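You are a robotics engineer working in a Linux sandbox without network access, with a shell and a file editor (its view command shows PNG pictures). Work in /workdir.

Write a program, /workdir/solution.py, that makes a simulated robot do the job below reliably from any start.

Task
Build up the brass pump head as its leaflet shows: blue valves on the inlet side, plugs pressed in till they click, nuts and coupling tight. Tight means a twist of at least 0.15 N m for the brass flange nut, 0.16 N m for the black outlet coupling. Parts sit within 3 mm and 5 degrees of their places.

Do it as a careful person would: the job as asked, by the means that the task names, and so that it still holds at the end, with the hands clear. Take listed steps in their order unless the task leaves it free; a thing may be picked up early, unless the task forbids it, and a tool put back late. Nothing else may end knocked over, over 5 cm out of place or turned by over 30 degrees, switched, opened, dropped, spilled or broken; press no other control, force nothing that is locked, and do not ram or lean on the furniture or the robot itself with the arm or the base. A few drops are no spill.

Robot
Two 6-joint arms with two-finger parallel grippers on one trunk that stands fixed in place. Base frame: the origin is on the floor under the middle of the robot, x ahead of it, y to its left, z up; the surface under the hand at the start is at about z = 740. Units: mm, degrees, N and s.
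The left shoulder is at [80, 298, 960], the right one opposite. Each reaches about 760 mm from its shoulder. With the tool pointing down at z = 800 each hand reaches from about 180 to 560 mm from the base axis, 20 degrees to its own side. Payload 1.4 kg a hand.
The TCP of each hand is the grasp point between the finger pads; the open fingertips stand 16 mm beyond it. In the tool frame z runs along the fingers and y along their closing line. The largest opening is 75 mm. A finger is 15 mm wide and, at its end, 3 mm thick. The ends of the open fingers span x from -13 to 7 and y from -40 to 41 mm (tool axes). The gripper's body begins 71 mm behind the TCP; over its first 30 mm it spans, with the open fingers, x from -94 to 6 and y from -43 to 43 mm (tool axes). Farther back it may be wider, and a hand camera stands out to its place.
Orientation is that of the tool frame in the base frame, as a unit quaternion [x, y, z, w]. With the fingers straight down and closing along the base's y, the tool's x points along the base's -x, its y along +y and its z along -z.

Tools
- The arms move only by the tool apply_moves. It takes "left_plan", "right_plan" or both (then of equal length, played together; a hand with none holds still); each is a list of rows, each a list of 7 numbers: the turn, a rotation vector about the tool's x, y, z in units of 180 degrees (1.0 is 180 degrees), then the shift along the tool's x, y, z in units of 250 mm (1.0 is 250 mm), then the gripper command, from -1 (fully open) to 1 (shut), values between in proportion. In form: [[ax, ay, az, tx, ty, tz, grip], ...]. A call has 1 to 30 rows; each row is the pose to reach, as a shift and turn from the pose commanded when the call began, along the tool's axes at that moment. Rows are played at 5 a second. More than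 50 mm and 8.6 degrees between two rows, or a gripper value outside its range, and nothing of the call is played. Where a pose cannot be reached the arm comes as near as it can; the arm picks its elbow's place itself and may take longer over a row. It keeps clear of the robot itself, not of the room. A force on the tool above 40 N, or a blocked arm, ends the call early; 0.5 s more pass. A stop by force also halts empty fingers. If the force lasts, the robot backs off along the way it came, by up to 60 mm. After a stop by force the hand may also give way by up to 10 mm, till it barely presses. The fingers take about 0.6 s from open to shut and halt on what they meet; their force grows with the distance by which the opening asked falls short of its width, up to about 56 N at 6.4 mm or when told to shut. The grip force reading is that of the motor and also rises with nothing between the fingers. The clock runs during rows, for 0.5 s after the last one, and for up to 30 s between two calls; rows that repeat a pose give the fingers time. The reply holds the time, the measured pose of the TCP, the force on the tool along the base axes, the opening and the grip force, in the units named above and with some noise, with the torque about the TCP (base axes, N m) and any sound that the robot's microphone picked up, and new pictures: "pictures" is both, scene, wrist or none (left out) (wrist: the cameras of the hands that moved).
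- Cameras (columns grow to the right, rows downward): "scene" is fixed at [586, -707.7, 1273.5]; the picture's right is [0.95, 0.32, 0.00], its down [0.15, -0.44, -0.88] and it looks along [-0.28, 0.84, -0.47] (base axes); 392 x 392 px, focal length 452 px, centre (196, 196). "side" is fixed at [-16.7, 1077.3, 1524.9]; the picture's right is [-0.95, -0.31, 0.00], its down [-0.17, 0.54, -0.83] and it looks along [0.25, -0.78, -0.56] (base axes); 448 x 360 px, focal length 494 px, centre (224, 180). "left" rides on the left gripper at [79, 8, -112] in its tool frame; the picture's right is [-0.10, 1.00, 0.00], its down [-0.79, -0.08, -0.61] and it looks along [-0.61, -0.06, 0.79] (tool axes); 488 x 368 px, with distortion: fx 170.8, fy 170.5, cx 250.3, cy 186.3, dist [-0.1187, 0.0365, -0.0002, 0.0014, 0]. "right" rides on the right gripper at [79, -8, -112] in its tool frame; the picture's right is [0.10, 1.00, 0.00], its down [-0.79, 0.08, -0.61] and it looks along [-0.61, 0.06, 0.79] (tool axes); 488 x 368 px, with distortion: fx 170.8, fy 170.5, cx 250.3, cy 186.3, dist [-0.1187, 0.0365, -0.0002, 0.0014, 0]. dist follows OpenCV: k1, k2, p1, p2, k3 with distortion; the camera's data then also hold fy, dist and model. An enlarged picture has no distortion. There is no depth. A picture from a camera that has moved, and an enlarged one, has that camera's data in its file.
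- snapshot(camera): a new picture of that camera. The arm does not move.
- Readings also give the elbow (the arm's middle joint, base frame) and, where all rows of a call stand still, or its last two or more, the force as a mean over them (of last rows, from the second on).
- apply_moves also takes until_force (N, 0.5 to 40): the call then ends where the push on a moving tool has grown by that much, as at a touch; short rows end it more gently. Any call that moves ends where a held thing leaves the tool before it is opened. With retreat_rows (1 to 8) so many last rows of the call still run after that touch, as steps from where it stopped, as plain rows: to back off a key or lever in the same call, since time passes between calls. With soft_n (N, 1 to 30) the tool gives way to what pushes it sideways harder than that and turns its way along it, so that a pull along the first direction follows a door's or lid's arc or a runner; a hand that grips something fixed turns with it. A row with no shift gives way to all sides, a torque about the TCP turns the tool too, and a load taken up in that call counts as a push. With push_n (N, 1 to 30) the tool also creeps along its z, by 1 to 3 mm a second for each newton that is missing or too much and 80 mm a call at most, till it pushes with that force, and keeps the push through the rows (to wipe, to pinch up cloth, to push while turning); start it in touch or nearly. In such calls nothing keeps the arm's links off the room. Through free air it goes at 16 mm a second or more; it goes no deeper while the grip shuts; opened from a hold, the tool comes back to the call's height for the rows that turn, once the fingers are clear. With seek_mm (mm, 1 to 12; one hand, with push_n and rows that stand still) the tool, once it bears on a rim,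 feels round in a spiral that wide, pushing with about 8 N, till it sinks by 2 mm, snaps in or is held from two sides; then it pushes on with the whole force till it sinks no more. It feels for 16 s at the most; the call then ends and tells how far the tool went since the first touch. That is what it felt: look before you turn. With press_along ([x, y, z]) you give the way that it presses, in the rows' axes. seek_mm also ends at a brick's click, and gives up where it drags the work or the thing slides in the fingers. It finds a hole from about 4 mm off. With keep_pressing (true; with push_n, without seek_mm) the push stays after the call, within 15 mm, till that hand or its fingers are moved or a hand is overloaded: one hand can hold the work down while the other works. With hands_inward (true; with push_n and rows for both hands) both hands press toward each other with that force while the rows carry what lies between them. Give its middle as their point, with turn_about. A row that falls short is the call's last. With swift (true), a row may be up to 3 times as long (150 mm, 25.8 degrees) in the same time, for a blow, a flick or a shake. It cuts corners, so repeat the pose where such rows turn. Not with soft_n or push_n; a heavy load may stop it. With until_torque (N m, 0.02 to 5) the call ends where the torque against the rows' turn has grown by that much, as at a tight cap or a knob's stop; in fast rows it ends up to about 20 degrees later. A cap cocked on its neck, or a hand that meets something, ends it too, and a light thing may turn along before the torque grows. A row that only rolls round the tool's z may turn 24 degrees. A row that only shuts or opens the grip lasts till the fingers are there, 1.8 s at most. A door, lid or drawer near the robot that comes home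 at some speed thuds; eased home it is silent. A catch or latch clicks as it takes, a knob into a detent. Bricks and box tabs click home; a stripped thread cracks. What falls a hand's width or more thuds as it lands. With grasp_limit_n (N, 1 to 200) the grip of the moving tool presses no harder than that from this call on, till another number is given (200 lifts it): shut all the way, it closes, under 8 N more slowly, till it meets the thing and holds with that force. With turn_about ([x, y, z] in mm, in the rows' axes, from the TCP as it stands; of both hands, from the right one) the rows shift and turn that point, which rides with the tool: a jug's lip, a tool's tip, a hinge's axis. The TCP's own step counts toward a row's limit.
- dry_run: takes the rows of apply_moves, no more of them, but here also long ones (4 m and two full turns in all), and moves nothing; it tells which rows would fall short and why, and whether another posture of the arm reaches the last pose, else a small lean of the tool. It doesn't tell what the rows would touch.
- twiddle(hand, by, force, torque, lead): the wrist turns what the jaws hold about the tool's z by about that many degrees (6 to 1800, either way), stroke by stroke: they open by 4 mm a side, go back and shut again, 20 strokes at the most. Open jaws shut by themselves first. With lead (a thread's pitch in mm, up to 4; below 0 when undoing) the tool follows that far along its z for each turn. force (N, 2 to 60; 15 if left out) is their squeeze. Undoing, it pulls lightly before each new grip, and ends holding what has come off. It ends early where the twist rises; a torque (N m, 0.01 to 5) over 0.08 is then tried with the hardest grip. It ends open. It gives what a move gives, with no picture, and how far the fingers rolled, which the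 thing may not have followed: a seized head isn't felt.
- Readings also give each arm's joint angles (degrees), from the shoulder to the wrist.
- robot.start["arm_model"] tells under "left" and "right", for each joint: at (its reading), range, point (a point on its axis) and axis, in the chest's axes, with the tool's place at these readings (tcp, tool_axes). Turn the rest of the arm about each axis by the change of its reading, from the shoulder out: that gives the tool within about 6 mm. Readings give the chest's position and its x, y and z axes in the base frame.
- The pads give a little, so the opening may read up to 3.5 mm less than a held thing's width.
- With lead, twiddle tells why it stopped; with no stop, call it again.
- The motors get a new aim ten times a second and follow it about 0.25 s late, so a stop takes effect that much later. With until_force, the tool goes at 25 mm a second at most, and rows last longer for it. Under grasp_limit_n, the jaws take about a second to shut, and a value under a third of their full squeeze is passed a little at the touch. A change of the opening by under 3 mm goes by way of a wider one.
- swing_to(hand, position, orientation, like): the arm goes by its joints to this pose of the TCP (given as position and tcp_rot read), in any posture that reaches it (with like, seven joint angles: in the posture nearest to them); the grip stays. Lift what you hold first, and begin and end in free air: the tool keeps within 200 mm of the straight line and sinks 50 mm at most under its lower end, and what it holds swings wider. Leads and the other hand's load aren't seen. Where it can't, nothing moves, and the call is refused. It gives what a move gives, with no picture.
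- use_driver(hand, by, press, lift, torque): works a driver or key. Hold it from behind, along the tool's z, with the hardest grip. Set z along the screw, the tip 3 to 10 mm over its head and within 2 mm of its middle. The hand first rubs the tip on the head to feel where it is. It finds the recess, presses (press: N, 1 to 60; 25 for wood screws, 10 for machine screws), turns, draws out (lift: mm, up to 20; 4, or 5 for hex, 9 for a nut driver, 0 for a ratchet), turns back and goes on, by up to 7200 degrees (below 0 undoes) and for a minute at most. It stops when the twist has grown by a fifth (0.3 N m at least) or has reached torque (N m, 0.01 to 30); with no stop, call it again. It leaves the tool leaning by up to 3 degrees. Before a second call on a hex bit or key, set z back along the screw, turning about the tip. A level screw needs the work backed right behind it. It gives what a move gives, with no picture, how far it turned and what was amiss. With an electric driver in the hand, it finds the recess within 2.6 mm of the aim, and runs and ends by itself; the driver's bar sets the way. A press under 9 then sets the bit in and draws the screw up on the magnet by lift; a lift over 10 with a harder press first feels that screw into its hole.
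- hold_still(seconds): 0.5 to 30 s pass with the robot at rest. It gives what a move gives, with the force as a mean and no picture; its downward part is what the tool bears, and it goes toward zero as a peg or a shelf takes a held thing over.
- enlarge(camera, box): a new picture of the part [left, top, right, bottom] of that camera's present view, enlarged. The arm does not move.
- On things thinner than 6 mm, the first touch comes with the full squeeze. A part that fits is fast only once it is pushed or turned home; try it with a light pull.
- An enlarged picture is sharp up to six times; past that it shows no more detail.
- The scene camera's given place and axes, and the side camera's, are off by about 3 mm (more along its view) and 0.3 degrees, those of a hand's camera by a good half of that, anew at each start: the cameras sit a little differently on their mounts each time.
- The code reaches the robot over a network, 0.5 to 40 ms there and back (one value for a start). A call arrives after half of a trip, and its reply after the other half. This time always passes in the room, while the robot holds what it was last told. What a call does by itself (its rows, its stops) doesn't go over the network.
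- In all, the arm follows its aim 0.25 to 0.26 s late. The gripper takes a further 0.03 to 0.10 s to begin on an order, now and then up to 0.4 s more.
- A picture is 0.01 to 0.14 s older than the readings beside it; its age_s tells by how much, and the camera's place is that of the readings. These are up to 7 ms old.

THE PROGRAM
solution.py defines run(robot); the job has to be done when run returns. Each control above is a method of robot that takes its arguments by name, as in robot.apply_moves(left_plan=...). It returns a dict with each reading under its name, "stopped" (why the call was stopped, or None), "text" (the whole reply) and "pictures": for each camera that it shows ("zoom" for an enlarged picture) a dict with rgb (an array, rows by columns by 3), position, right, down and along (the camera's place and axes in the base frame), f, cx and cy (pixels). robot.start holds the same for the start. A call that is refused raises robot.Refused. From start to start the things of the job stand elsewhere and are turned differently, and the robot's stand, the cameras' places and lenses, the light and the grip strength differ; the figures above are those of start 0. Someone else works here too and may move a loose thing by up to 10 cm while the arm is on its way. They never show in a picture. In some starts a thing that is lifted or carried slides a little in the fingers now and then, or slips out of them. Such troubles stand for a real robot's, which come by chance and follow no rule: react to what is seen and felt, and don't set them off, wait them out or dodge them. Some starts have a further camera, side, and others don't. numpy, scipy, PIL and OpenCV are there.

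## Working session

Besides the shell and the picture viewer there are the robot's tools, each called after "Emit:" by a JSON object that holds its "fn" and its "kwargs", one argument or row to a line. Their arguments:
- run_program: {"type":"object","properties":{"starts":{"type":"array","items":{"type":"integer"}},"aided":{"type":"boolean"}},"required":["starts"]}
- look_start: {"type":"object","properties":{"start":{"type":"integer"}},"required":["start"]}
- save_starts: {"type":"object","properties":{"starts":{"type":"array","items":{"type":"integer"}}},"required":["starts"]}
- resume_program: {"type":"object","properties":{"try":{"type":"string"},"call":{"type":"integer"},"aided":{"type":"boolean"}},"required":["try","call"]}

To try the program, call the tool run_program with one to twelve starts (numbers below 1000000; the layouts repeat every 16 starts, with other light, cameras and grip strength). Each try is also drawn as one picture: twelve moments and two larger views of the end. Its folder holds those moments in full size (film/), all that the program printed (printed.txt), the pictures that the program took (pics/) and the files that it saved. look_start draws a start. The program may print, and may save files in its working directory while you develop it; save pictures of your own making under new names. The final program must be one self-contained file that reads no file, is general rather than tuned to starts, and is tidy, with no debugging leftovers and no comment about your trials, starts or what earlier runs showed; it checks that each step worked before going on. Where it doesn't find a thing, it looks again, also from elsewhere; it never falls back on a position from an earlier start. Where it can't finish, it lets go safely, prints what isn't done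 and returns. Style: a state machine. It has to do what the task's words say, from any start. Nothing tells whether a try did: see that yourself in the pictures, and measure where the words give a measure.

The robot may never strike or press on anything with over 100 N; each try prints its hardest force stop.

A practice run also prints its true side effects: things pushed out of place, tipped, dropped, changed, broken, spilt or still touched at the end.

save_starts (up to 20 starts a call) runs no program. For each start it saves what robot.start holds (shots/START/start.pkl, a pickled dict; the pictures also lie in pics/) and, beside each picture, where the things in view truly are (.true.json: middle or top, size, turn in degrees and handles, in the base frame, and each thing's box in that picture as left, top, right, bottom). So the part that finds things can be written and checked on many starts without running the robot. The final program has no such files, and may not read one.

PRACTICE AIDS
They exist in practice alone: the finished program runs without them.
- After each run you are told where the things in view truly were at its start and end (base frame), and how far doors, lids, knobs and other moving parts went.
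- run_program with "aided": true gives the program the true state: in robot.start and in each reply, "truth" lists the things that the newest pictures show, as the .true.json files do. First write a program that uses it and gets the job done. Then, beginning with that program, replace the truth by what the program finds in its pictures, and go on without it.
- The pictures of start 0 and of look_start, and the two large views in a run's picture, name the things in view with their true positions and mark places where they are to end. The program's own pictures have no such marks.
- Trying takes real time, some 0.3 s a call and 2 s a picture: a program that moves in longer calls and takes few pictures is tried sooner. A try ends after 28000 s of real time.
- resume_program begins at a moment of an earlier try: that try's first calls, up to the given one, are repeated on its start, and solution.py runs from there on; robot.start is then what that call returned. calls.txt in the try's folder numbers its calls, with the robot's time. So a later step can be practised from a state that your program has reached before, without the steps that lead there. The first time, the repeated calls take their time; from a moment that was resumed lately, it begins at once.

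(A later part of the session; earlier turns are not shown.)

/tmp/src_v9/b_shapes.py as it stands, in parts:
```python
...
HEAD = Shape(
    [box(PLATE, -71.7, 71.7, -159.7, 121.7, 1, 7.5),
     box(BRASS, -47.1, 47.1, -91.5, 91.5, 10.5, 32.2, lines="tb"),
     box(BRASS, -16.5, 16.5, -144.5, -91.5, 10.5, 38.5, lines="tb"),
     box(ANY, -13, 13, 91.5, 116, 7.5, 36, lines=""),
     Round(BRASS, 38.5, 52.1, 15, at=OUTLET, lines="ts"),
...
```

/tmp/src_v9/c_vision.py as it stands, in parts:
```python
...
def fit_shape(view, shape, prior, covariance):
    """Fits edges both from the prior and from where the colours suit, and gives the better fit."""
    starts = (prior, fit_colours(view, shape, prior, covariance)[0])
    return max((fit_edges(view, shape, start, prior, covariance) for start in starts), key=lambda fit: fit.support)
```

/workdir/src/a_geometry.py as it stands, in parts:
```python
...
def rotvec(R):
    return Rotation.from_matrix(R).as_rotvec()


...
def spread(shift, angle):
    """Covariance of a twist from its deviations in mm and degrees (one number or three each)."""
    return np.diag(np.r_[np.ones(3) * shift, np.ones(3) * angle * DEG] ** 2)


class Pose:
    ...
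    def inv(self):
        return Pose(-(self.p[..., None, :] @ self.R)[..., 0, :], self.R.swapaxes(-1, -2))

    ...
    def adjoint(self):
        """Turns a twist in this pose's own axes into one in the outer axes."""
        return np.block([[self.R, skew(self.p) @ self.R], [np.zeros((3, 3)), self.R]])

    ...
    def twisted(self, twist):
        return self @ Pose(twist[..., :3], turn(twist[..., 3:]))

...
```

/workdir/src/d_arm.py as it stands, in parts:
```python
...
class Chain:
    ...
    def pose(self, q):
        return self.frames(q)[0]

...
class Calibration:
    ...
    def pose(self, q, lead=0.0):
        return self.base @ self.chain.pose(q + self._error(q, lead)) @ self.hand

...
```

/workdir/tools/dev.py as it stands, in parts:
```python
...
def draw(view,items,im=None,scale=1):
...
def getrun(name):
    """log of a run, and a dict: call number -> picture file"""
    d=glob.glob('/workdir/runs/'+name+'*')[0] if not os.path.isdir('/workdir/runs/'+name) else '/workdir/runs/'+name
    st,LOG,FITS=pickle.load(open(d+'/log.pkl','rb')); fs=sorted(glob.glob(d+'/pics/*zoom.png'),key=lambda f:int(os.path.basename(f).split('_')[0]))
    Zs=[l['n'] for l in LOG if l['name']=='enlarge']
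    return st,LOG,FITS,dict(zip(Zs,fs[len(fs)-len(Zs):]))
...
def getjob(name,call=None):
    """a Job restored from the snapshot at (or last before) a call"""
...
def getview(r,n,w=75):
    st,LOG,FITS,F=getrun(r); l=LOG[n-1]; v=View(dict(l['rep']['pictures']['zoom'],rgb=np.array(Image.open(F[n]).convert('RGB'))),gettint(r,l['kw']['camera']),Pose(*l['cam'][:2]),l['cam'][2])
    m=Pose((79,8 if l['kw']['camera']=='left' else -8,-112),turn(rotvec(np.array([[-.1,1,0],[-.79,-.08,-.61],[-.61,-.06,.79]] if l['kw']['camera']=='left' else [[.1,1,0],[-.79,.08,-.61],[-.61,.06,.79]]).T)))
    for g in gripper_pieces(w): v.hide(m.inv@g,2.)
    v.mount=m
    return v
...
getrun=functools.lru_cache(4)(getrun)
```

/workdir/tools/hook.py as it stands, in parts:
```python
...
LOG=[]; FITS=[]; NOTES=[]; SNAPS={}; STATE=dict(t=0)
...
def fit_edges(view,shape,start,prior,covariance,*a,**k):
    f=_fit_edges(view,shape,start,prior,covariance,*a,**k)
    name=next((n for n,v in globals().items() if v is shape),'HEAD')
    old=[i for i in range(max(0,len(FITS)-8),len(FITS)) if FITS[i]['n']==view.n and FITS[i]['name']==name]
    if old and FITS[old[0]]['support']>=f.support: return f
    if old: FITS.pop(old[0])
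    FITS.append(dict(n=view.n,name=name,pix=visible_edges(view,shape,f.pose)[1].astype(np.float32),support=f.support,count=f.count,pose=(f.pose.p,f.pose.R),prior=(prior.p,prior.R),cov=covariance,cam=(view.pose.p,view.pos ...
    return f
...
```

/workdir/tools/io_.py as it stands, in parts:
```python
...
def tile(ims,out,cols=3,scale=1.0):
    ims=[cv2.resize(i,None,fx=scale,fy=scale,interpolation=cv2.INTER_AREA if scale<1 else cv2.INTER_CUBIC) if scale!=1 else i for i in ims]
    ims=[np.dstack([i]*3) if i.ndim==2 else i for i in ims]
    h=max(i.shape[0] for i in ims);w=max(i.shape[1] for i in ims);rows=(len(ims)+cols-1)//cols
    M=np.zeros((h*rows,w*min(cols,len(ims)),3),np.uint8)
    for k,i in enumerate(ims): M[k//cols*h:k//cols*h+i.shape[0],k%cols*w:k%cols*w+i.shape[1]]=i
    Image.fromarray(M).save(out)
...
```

View /workdir/view/g.png

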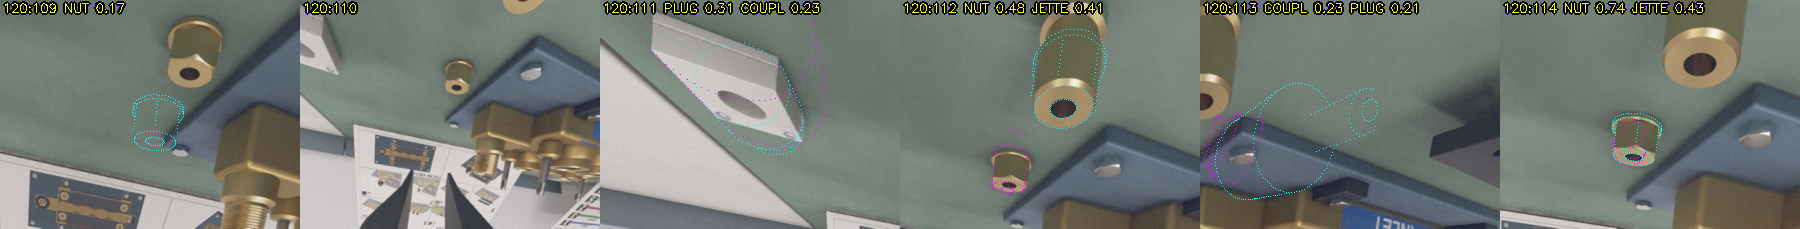

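```bash
cd /workdir && cat > /tmp/tc3.py <<'EOF'
from dev import *
r='029_start120'; j=getjob(r,106); st,LOG,FITS,F=getrun(r); ims=[]
for n in (107,108,115): print({k:v for k,v in LOG[n-1]['rep'].items() if 'chest' in k or 'right_' in k}); print(LOG[n-1]['rep']['text'][-200:])
rng=np.random.default_rng(0)
for n in (109,110,112,113,114):
    v=getview(r,n,32); pr=v.pose.inv@j.bench.head; cov=pr.inv.adjoint@spread(20,5)@pr.inv.adjoint.T
    fs=[fit_shape(v,HEAD,pr.twisted(rng.multivariate_normal(np.zeros(6),cov)*(k>0)),cov/3) for k in range(12)]
    f=max(fs,key=lambda f:f.support*min(f.count,150))
    for _ in range(3): f=fit_edges(v,HEAD,f.pose,f.pose,cov)
    c=j.bench.head@f.pose.inv; print(n,round(f.support,2),f.count,c.p-v.pose.p,np.degrees(rotvec(c.R@v.pose.R.T)))
    ims.append(draw(v,[(HEAD,f.pose,(0,255,255)),(HEAD,pr,(255,0,0))]))
tile(ims,'view/g.png',3)
EOF
./py /tmp/tc3.py
```

```text
{'right_position': [520.5, -119.8, 956.6], 'right_tcp_rot': [-0.185, 0.933, 0.048, 0.304], 'right_wrist_force': [-5.0, -2.7, -1.7], 'right_ft_torque': [-0.01, -0.05, 0.05], 'right_width': 31.6, 'right_finger_force': 0.0, 'right_joint angles': [21.7, 26.5, 0.0, 81.6, 36.0, 90.9, -1.0], 'right_elbow': [188.1, -248.9, 1196.1], 'chest position': [-0.0, 0.2, 959.7], 'chest axes': [[1.0, 0.0, 0.0], [0.0, 1.0, 0.0], [0.0, 0.0, 1.0]]}
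right_elbow: [188.1, -248.9, 1196.1]
right joints allow a turn about the tool's z of: [120.0, -120.0]
chest position: [-0.0, 0.2, 959.7]
chest axes: [[1.0, 0.0, 0.0], [0.0, 1.0, 0.0], [0.0, 0.0, 1.0]]
{'right_position': [666.5, -56.7, 798.8], 'right_tcp_rot': [-0.441, 0.786, 0.215, 0.376], 'right_wrist_force': [-4.3, 0.5, 2.3], 'right_ft_torque': [-0.05, 0.17, -0.12], 'right_width': 31.6, 'right_finger_force': 0.1, 'right_joint angles': [15.7, 75.7, 0.0, 35.6, 26.5, 57.6, -30.1], 'right_elbow': [326.0, -225.0, 1025.0], 'chest position': [-0.0, 0.2, 959.7], 'chest axes': [[1.0, 0.0, 0.0], [0.0, 1.0, 0.0], [0.0, 0.0, 1.0]]}
]
right_elbow: [326.0, -225.0, 1025.0]
right joints allow a turn about the tool's z of: [20.0, -80.0]
chest position: [-0.0, 0.2, 959.7]
chest axes: [[1.0, 0.0, 0.0], [0.0, 1.0, 0.0], [0.0, 0.0, 1.0]]
{'right_position': [669.5, -55.7, 798.6], 'right_tcp_rot': [-0.442, 0.784, 0.214, 0.379], 'right_wrist_force': [0.8, 0.1, 0.5], 'right_ft_torque': [-0.04, 0.07, -0.04], 'right_width': 0.0, 'right_finger_force': 44.4, 'right_joint angles': [15.7, 77.0, 0.0, 33.2, 27.2, 57.5, -30.3], 'right_elbow': [327.0, -225.0, 1019.0], 'chest position': [-0.0, 0.2, 959.7], 'chest axes': [[1.0, 0.0, 0.0], [0.0, 1.0, 0.0], [0.0, 0.0, 1.0]]}
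]
right_elbow: [327.0, -225.0, 1019.0]
right joints allow a turn about the tool's z of: [20.0, -80.0]
chest position: [-0.0, 0.2, 959.7]
chest axes: [[1.0, 0.0, 0.0], [0.0, 1.0, 0.0], [0.0, 0.0, 1.0]]
109 0.67 220 [ 8.86  3.39 20.12] [ 0.87 -4.45 -0.15]
110 0.67 646 [ 3.72  1.63 12.07] [ 0.69 -2.92 -0.06]
112 0.73 198 [-9.35  1.41 -5.19] [ 0.54 -0.58 -0.85]
113 0.72 282 [-4.95  0.63 -7.35] [ 1.45 -0.45  1.02]
114 0.72 175 [-10.23   4.93  -7.14] [ 0.58 -0.89 -1.37]
```

View /workdir/view/g.png

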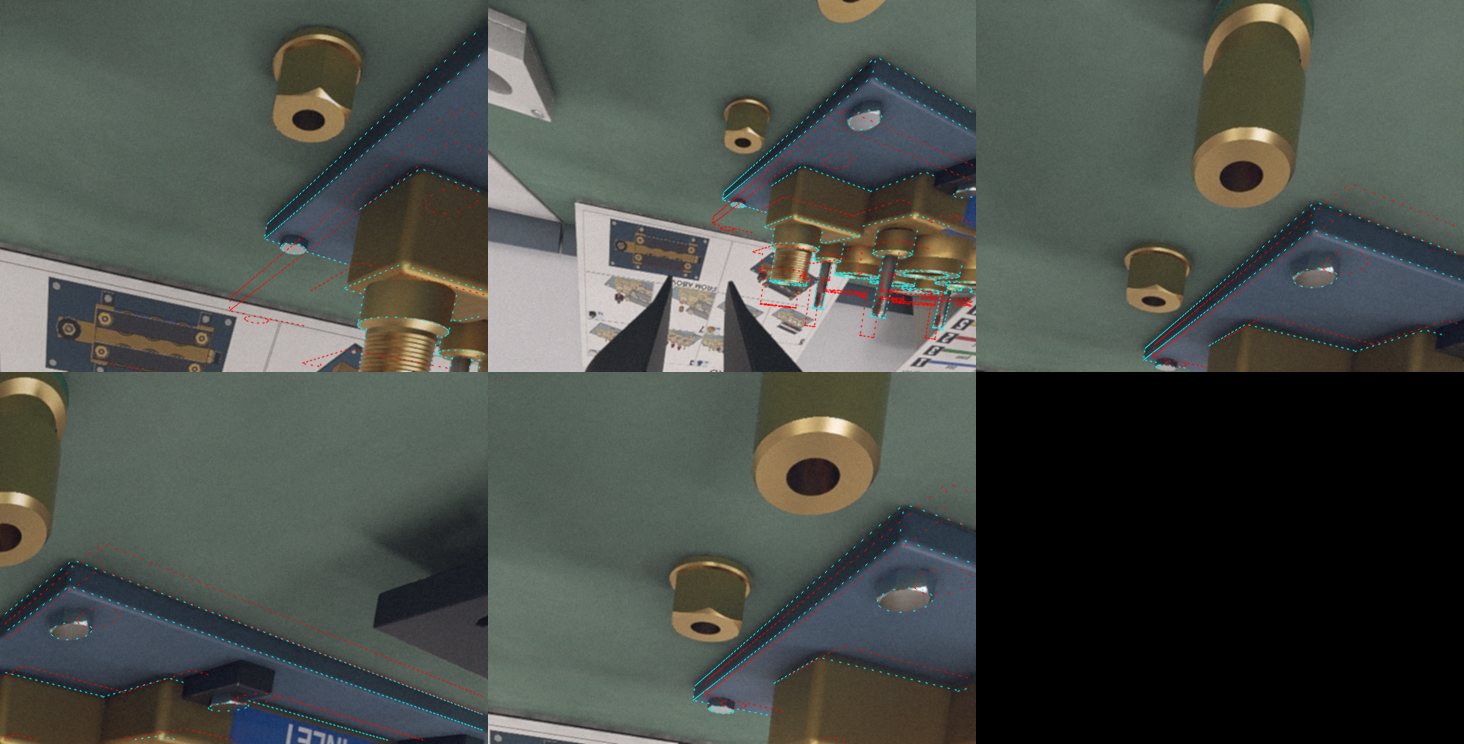

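```bash
cd /workdir && wc -l src/*.py && cat src/d_arm.py
```

```text
   123 src/a_geometry.py
   195 src/b_shapes.py
   245 src/c_vision.py
   296 src/d_arm.py
    42 src/e_room.py
   112 src/f_parts.py
   179 src/g_bench.py
   297 src/h_plan.py
    98 src/i_skills.py
   552 src/z_main.py
  2139 total
# ----------------------------------------------------------------------------------------------
# The arms. Their joints are: azimuth, shoulder, elbow, wrist pitch, wrist side and roll.
# ----------------------------------------------------------------------------------------------

AZIMUTH, SHOULDER, ELBOW, PITCH, SIDE, ROLL = range(6)
AXES = (Z, Y, Y, Y, X, Z)
LINKS = np.array([(20, 0, 0), (0, 0, 264), (-60, 0, 245), (0, 0, 74), (0, 0, 0), (44, 0, 166.3)])
LOWEST = np.array([-140, -85, 24, -87, -80, -117]) * DEG
HIGHEST = np.array([140, 115, 172, 87, 80, 117]) * DEG
FRICTION = np.array([0.3, 0.27, 0.3, 0.6, 0.7, 0.8]) * DEG     # how far an aim must lead its joint,
LOAD_FRICTION = np.array([0, 0.27, 0.22, 0.6, 0.4, 0]) * DEG   # and more for each 100 mm of lever
BALANCE = np.array([0, -0.2, -0.1, -0.1, 0, 0]) * DEG          # the lead at which a joint is at ease
STIFFNESS = np.array([80, 80, 80, 10, 10, 10]) * 1000.0        # N mm for each radian of lead
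SIDE_READING = np.array([0, 0, 0, 0, 90, 0])                   # what a straight wrist reads
OPEN = 75.0


class Mishap(Exception):
    """A step didn't go as it should."""


class Chain:
    """An arm's nominal kinematics, for one set of joint angles or a stack of them."""

    def __init__(self, foot):
        self.foot = np.asarray(foot, float)

    def frames(self, q):
        """The tool's pose, and each joint's axis with a point on it."""
        frame, axes, points = Pose(self.foot), [], []
        for angle, axis, link in zip(np.moveaxis(q, -1, 0), AXES, LINKS):
            frame = frame @ spin(axis, angle)
            axes.append(frame.R @ axis)
            points.append(frame.p)
            frame = frame @ Pose(link)
        return frame, np.stack(axes, -2), np.stack(points, -2)

    def pose(self, q):
        return self.frames(q)[0]

    def jacobian(self, q, point=(0, 0, 0)):
        """How a point of the tool moves and the tool turns with each joint, in the base's axes."""
        tool, axes, points = self.frames(q)
        return np.r_[np.cross(axes, tool @ point - points).T, axes.T]

    def levers(self, q, point=(-20, 0, -100)):
        """The lever about each joint of the hand's weight, or one at another point, in units of 100 mm."""
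        tool, axes, points = self.frames(q)
        return (np.cross(Z, (tool @ point)[..., None, :] - points) * axes).sum(-1) / 100

    def give(self, q, point, force):
        """How far the joints give under a weight at a point of the tool."""
        return 100 * self.levers(q, point) * force / STIFFNESS

    def friction(self, q):
        return FRICTION + LOAD_FRICTION * abs(self.levers(q))

    def joints(self, tool):
        """The angles that give a pose; where it is too far, the elbow's is below its range."""
        wrist = tool @ -LINKS[ROLL] - self.foot
        azimuth = np.arctan2(wrist[..., 1], wrist[..., 0])
        R = spin(Z, -azimuth).R @ tool.R
        pitch = np.arctan2(R[..., 0, 2], R[..., 2, 2]) % (2 * math.pi)
        out = norm(wrist[..., :2], axis=-1) - LINKS[AZIMUTH, 0] - LINKS[PITCH, 2] * np.sin(pitch)
        up = wrist[..., 2] - LINKS[PITCH, 2] * np.cos(pitch)
        upper, fore = norm(LINKS[SHOULDER]), norm(LINKS[ELBOW])
        bend = np.arccos(np.clip((out ** 2 + up ** 2 - upper ** 2 - fore ** 2) / (2 * upper * fore), -1, 1))
        shoulder = np.arctan2(out, up) - np.arctan2(fore * np.sin(bend), upper + fore * np.cos(bend))
        elbow = bend - math.atan2(LINKS[ELBOW, 0], LINKS[ELBOW, 2])
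        return np.stack([azimuth, shoulder, elbow, pitch - shoulder - elbow,
                         -np.arcsin(np.clip(R[..., 1, 2], -1, 1)), np.arctan2(R[..., 1, 0], R[..., 1, 1])], -1)


def slack(q):
    """How far joint angles are inside their ranges."""
    return np.minimum(q - LOWEST, HIGHEST - q).min(-1)


class Calibration:
    """What lies between an arm's readings and its hand's true pose, learned by a Kalman filter.

    The state's rows are the joints' offsets, play and sag, a twist of the arm's foot, one of the
    hand, and a remainder that holds only near the posture in which it was seen.
    """

    def __init__(self, chain):
        self.chain, self.seen_at = chain, np.zeros(6)
        self.state = np.zeros((6, 6))
        self.state[1] = np.array([-0.19, -0.11, -0.03, -0.09, -0.15, -0.15]) * DEG
        self.state[2] = np.array([0, 0.07, 0, 0.7, 0.4, 0.35]) * DEG
        self.remainder = spread(0.7, 0.2)
        self.covariance = np.diag(np.r_[
            (np.array([0.7, 0.7, 0.7, 2, 2, 3] + [0.03] * 6 + [0.01, 0.1, 0.1, 0.2, 0.2, 0.5]) * DEG) ** 2,
            np.diag(spread([7, 7, 3], 0.5)), np.diag(spread(2, 0.4)), np.diag(self.remainder)])

    def _causes(self, q, lead):
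        return np.array([np.ones_like(q), np.clip(lead / self.chain.friction(q), -1, 1), self.chain.levers(q)])

    def _error(self, q, lead):
        return np.einsum("c...j,cj->...j", self._causes(q, lead), self.state[:3])

    @property
    def base(self):
        return Pose(self.chain.foot).twisted(self.state[3]) @ Pose(-self.chain.foot)

    @property
    def hand(self):
        return Pose().twisted(self.state[4] + self.state[5])

    def pose(self, q, lead=0.0):
        return self.base @ self.chain.pose(q + self._error(q, lead)) @ self.hand

    def joints(self, tool):
        q = self.chain.joints(self.base.inv @ tool @ self.hand.inv)
        return q - self._error(q, 0.0)

    def _jacobian(self, q, lead):
        tool = self.chain.pose(q)
        by_joint = np.kron(np.eye(2), tool.R.T) @ self.chain.jacobian(q)
        return np.hstack([by_joint * cause for cause in self._causes(q, lead)]
                         + [(tool.inv @ Pose(self.chain.foot)).adjoint, np.eye(6), np.eye(6)])

    def doubt(self, q, lead):
        """Moves the filter on to this posture and gives the covariance of the hand's twist."""
        keep = math.exp(-norm(q - self.seen_at) / (25 * DEG) - 0.03)
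        self.seen_at = q
        self.state[5] *= keep
        self.covariance[30:] *= keep
        self.covariance[:, 30:] *= keep
        self.covariance[30:, 30:] += (1 - keep ** 2) * self.remainder
        jacobian = self._jacobian(q, lead)
        return jacobian @ self.covariance @ jacobian.T

    def learn(self, q, lead, tool, information, pull):
        """Takes in a sighting of the hand at the pose tool."""
        jacobian = self._jacobian(q, lead)
        self.covariance = np.linalg.inv(np.linalg.inv(self.covariance) + jacobian.T @ information @ jacobian)
        change = self.covariance @ jacobian.T @ (information @ self.pose(q, lead).twist_to(tool) + pull)
        self.state += change.reshape(6, 6)


def row_counts(poses):
    """How many rows each step along a stack of poses takes at full speed."""
    steps = poses[:-1].twist_to(poses[1:])
    return np.maximum(norm(steps[:, :3], axis=1) / 48, norm(steps[:, 3:], axis=1) / (8.3 * DEG))


class Arm:
    """One arm with its gripper and camera. q holds its read joint angles, aim the commanded ones."""

    def __init__(self, robot, side):
        self.robot, self.side = robot, side
        model = robot.start["arm_model"][side]
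        mirror = model["axis"][0][2]
        self.signs = np.array([mirror, 1, 1, 1, mirror, mirror])
        self.chain = Chain(np.r_[model["point"][0][:2], 0] + np.round(robot.start["chest position"]))
        self.calibration = Calibration(self.chain)
        self.lens = robot.start["pictures"][side]
        self.tint = mat_hue(hues(self.lens["rgb"]))
        self.aim = self._angles(model["at"])
        self.mount = self.chain.pose(self.aim).inv @ camera_pose(self.lens)
        self.opening, self.weight, self.heard = OPEN, 0.0, ""
        self.rest = np.array([math.copysign(50, self.chain.foot[1]), 0, 100, 75, 0, 0]) * DEG
        self._take(robot.start)

    def _angles(self, reading):
        return (np.delete(reading, 2) - SIDE_READING) * self.signs * DEG

    def _take(self, reply):
        q = self._angles(reply[self.side + "_joint angles"])
        jacobian = self.chain.jacobian(q)[:3]
        miss = reply[self.side + "_position"] - self.chain.pose(q).p
        self.q = q + jacobian.T @ np.linalg.solve(jacobian @ jacobian.T + 200 ** 2 * np.eye(3), miss)
        self.width, self.squeeze = reply[self.side + "_width"], reply[self.side + "_finger_force"]
        self.force = np.array(reply[self.side + "_wrist_force"])
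        self.torque = np.array(reply[self.side + "_ft_torque"])
        self.heard += str(reply.get("heard", ""))

    @property
    def tool(self):
        return self.calibration.pose(self.q, self.aim - self.q)

    @property
    def resting(self):
        return abs(self.q - self.rest).max() < 5 * DEG

    @property
    def clicked(self):
        return "snap" in self.heard or "click" in self.heard

    @property
    def friction(self):
        return self.chain.friction(self.q)

    def balanced(self, q):
        """The aims that keep the joints at ease at these angles, with what the hand carries."""
        return q + BALANCE - self.chain.give(q, (0, 0, TIP - 10), self.weight)

    @property
    def lead(self):
        return self.aim - self.balanced(self.q)

    def play(self, aims, opening=None, **options):
        """Sends the joints' aims as rows; tells whether a stop on torque ended them."""
        self.opening = self.opening if opening is None else opening
        aims = np.r_[[self.aim], aims]
        counts = np.ceil(1.02 * row_counts(self.chain.pose(aims)) + 1e-6).astype(int)
        aims = np.concatenate([np.linspace(a, b, n + 1)[1:] for a, b, n in zip(aims, aims[1:], counts)])
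        for part in np.array_split(aims, math.ceil(len(aims) / 30)):
            steps = self.chain.pose(self.aim).twist_to(self.chain.pose(part))
            rows = np.c_[steps[:, 3:] / math.pi, steps[:, :3] / 250, np.full(len(part), 1 - 2 * self.opening / OPEN)]
            reply = self.robot.apply_moves(**{self.side + "_plan": rows.tolist()}, **options)
            self._take(reply)
            self.aim = part[-1]
            if reply["stopped"] or "short by" in reply["text"]:
                self.aim = self.balanced(self.q)
                self.anchor()
            if not reply["stopped"] and abs(self.aim - part[-1]).max() > 5 * DEG:
                raise Mishap(f"the {self.side} arm didn't get there")
            if reply["stopped"] and "torque" not in reply["stopped"]:
                raise Mishap(f"the {self.side} arm was stopped: {reply['stopped']}")
            if reply["stopped"]:
                return True
        return False

    def anchor(self):
        """Sets the aim outright, for rows count from it and a stop leaves it unknown."""
        tool = self.chain.pose(self.aim)
        reading = np.insert(self.aim * self.signs / DEG + SIDE_READING, 2, 0)
        try:
            self._take(self.robot.swing_to(hand=self.side, position=tool.p.tolist(), like=reading.tolist(),
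                                           orientation=Rotation.from_matrix(tool.R).as_quat().tolist()))
        except self.robot.Refused:
            self.aim = self.q

    @property
    def eased(self):
        """An aim close to the present one at which no joint is about to slip."""
        return self.balanced(self.q) + np.clip(self.lead, -0.4 * self.friction, 0.4 * self.friction)

    def bearing_down(self, q, point, force):
        """The aim at which a point of the tool presses down with a force."""
        return q + BALANCE + self.chain.give(q, point, force) + self.chain.friction(q) * (np.arange(6) == SHOULDER)

    def follow(self, path, speed=0.9, rest=0):
        """Moves along joint angles, with each aim leading its joint by as much as friction needs."""
        path = np.r_[[self.q], path]
        along = np.r_[0, np.cumsum(row_counts(self.chain.pose(path)) + 1e-9)]
        count = math.ceil(along[-1] / speed) + 2
        pace = np.minimum(np.minimum(np.arange(count, 0, -1), np.arange(count) + 1), 3)
        stops = np.cumsum(pace) / pace.sum() * along[-1]
        at, way, aims = self.q, np.zeros(6), []
        for q in np.transpose([np.interp(stops, along, angles) for angles in path.T]):
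            moves = ((q - at) * way > 0) | (abs(q - at) > 0.1 * DEG)
            at, way = np.where(moves, q, at), np.where(moves, np.sign(q - at), way)
            aims.append(self.balanced(at) + self.chain.friction(at) * way)
        self.play(aims + aims[-1:] * rest)

    def glide(self, tool, speed=0.3, rest=0):
        """Moves the tool straight to a pose, or as far towards it as the joints allow."""
        path = self.calibration.joints(self.tool.twisted(np.outer(np.linspace(0, 1, 9)[1:], self.tool.twist_to(tool))))
        path = path[np.minimum.accumulate(slack(path)) > 1 * DEG]
        if len(path):
            self.follow(path, speed, rest)

    def grip(self, opening, limit=200):
        """Moves the fingers, and waits till they are there or squeeze something."""
        self.weight = 0.0
        if abs(self.lead).max() > 2 * DEG:
            self.play([self.eased])
        for _ in range(3):
            self.play([self.eased], opening, grasp_limit_n=limit)
            if abs(self.width - opening) < 3 or (not opening and self.squeeze > 18):
                break

    def look(self, points, least=0.0):
        """An enlarged picture round these points, without the gripper; None if they are out of view."""
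        box = picture_box(self.lens, (self.tool @ self.mount).inv @ points, least)
        if box is None:
            return None
        picture = self.robot.enlarge(camera=self.side, box=box)["pictures"]["zoom"]
        self.q = self.chain.joints(camera_pose(picture) @ self.mount.inv)
        to_camera = self.mount.inv.adjoint
        doubt = to_camera @ self.calibration.doubt(self.q, self.aim - self.q) @ to_camera.T
        view = View(picture, self.tint, self.tool @ self.mount, doubt)
        for piece in gripper_pieces(self.width + (7 if self.opening < self.width - 3 else 0)):
            view.hide(self.mount.inv @ piece, 2.0)
        return view

    def learn(self, view, fit, place, doubt=spread(0, 0)):
        """Refines the calibration by the fit of a thing whose place is known, but for this covariance."""
        to_thing = (self.mount @ fit.pose).inv.adjoint
        to_hand = to_thing.T @ np.linalg.inv(np.eye(6) + fit.information @ doubt)
        self.calibration.learn(self.q, self.aim - self.q, place @ (self.mount @ fit.pose).inv,
                               to_hand @ fit.information @ to_thing, -to_hand @ fit.pull)
        view.pose = self.tool @ self.mount
```

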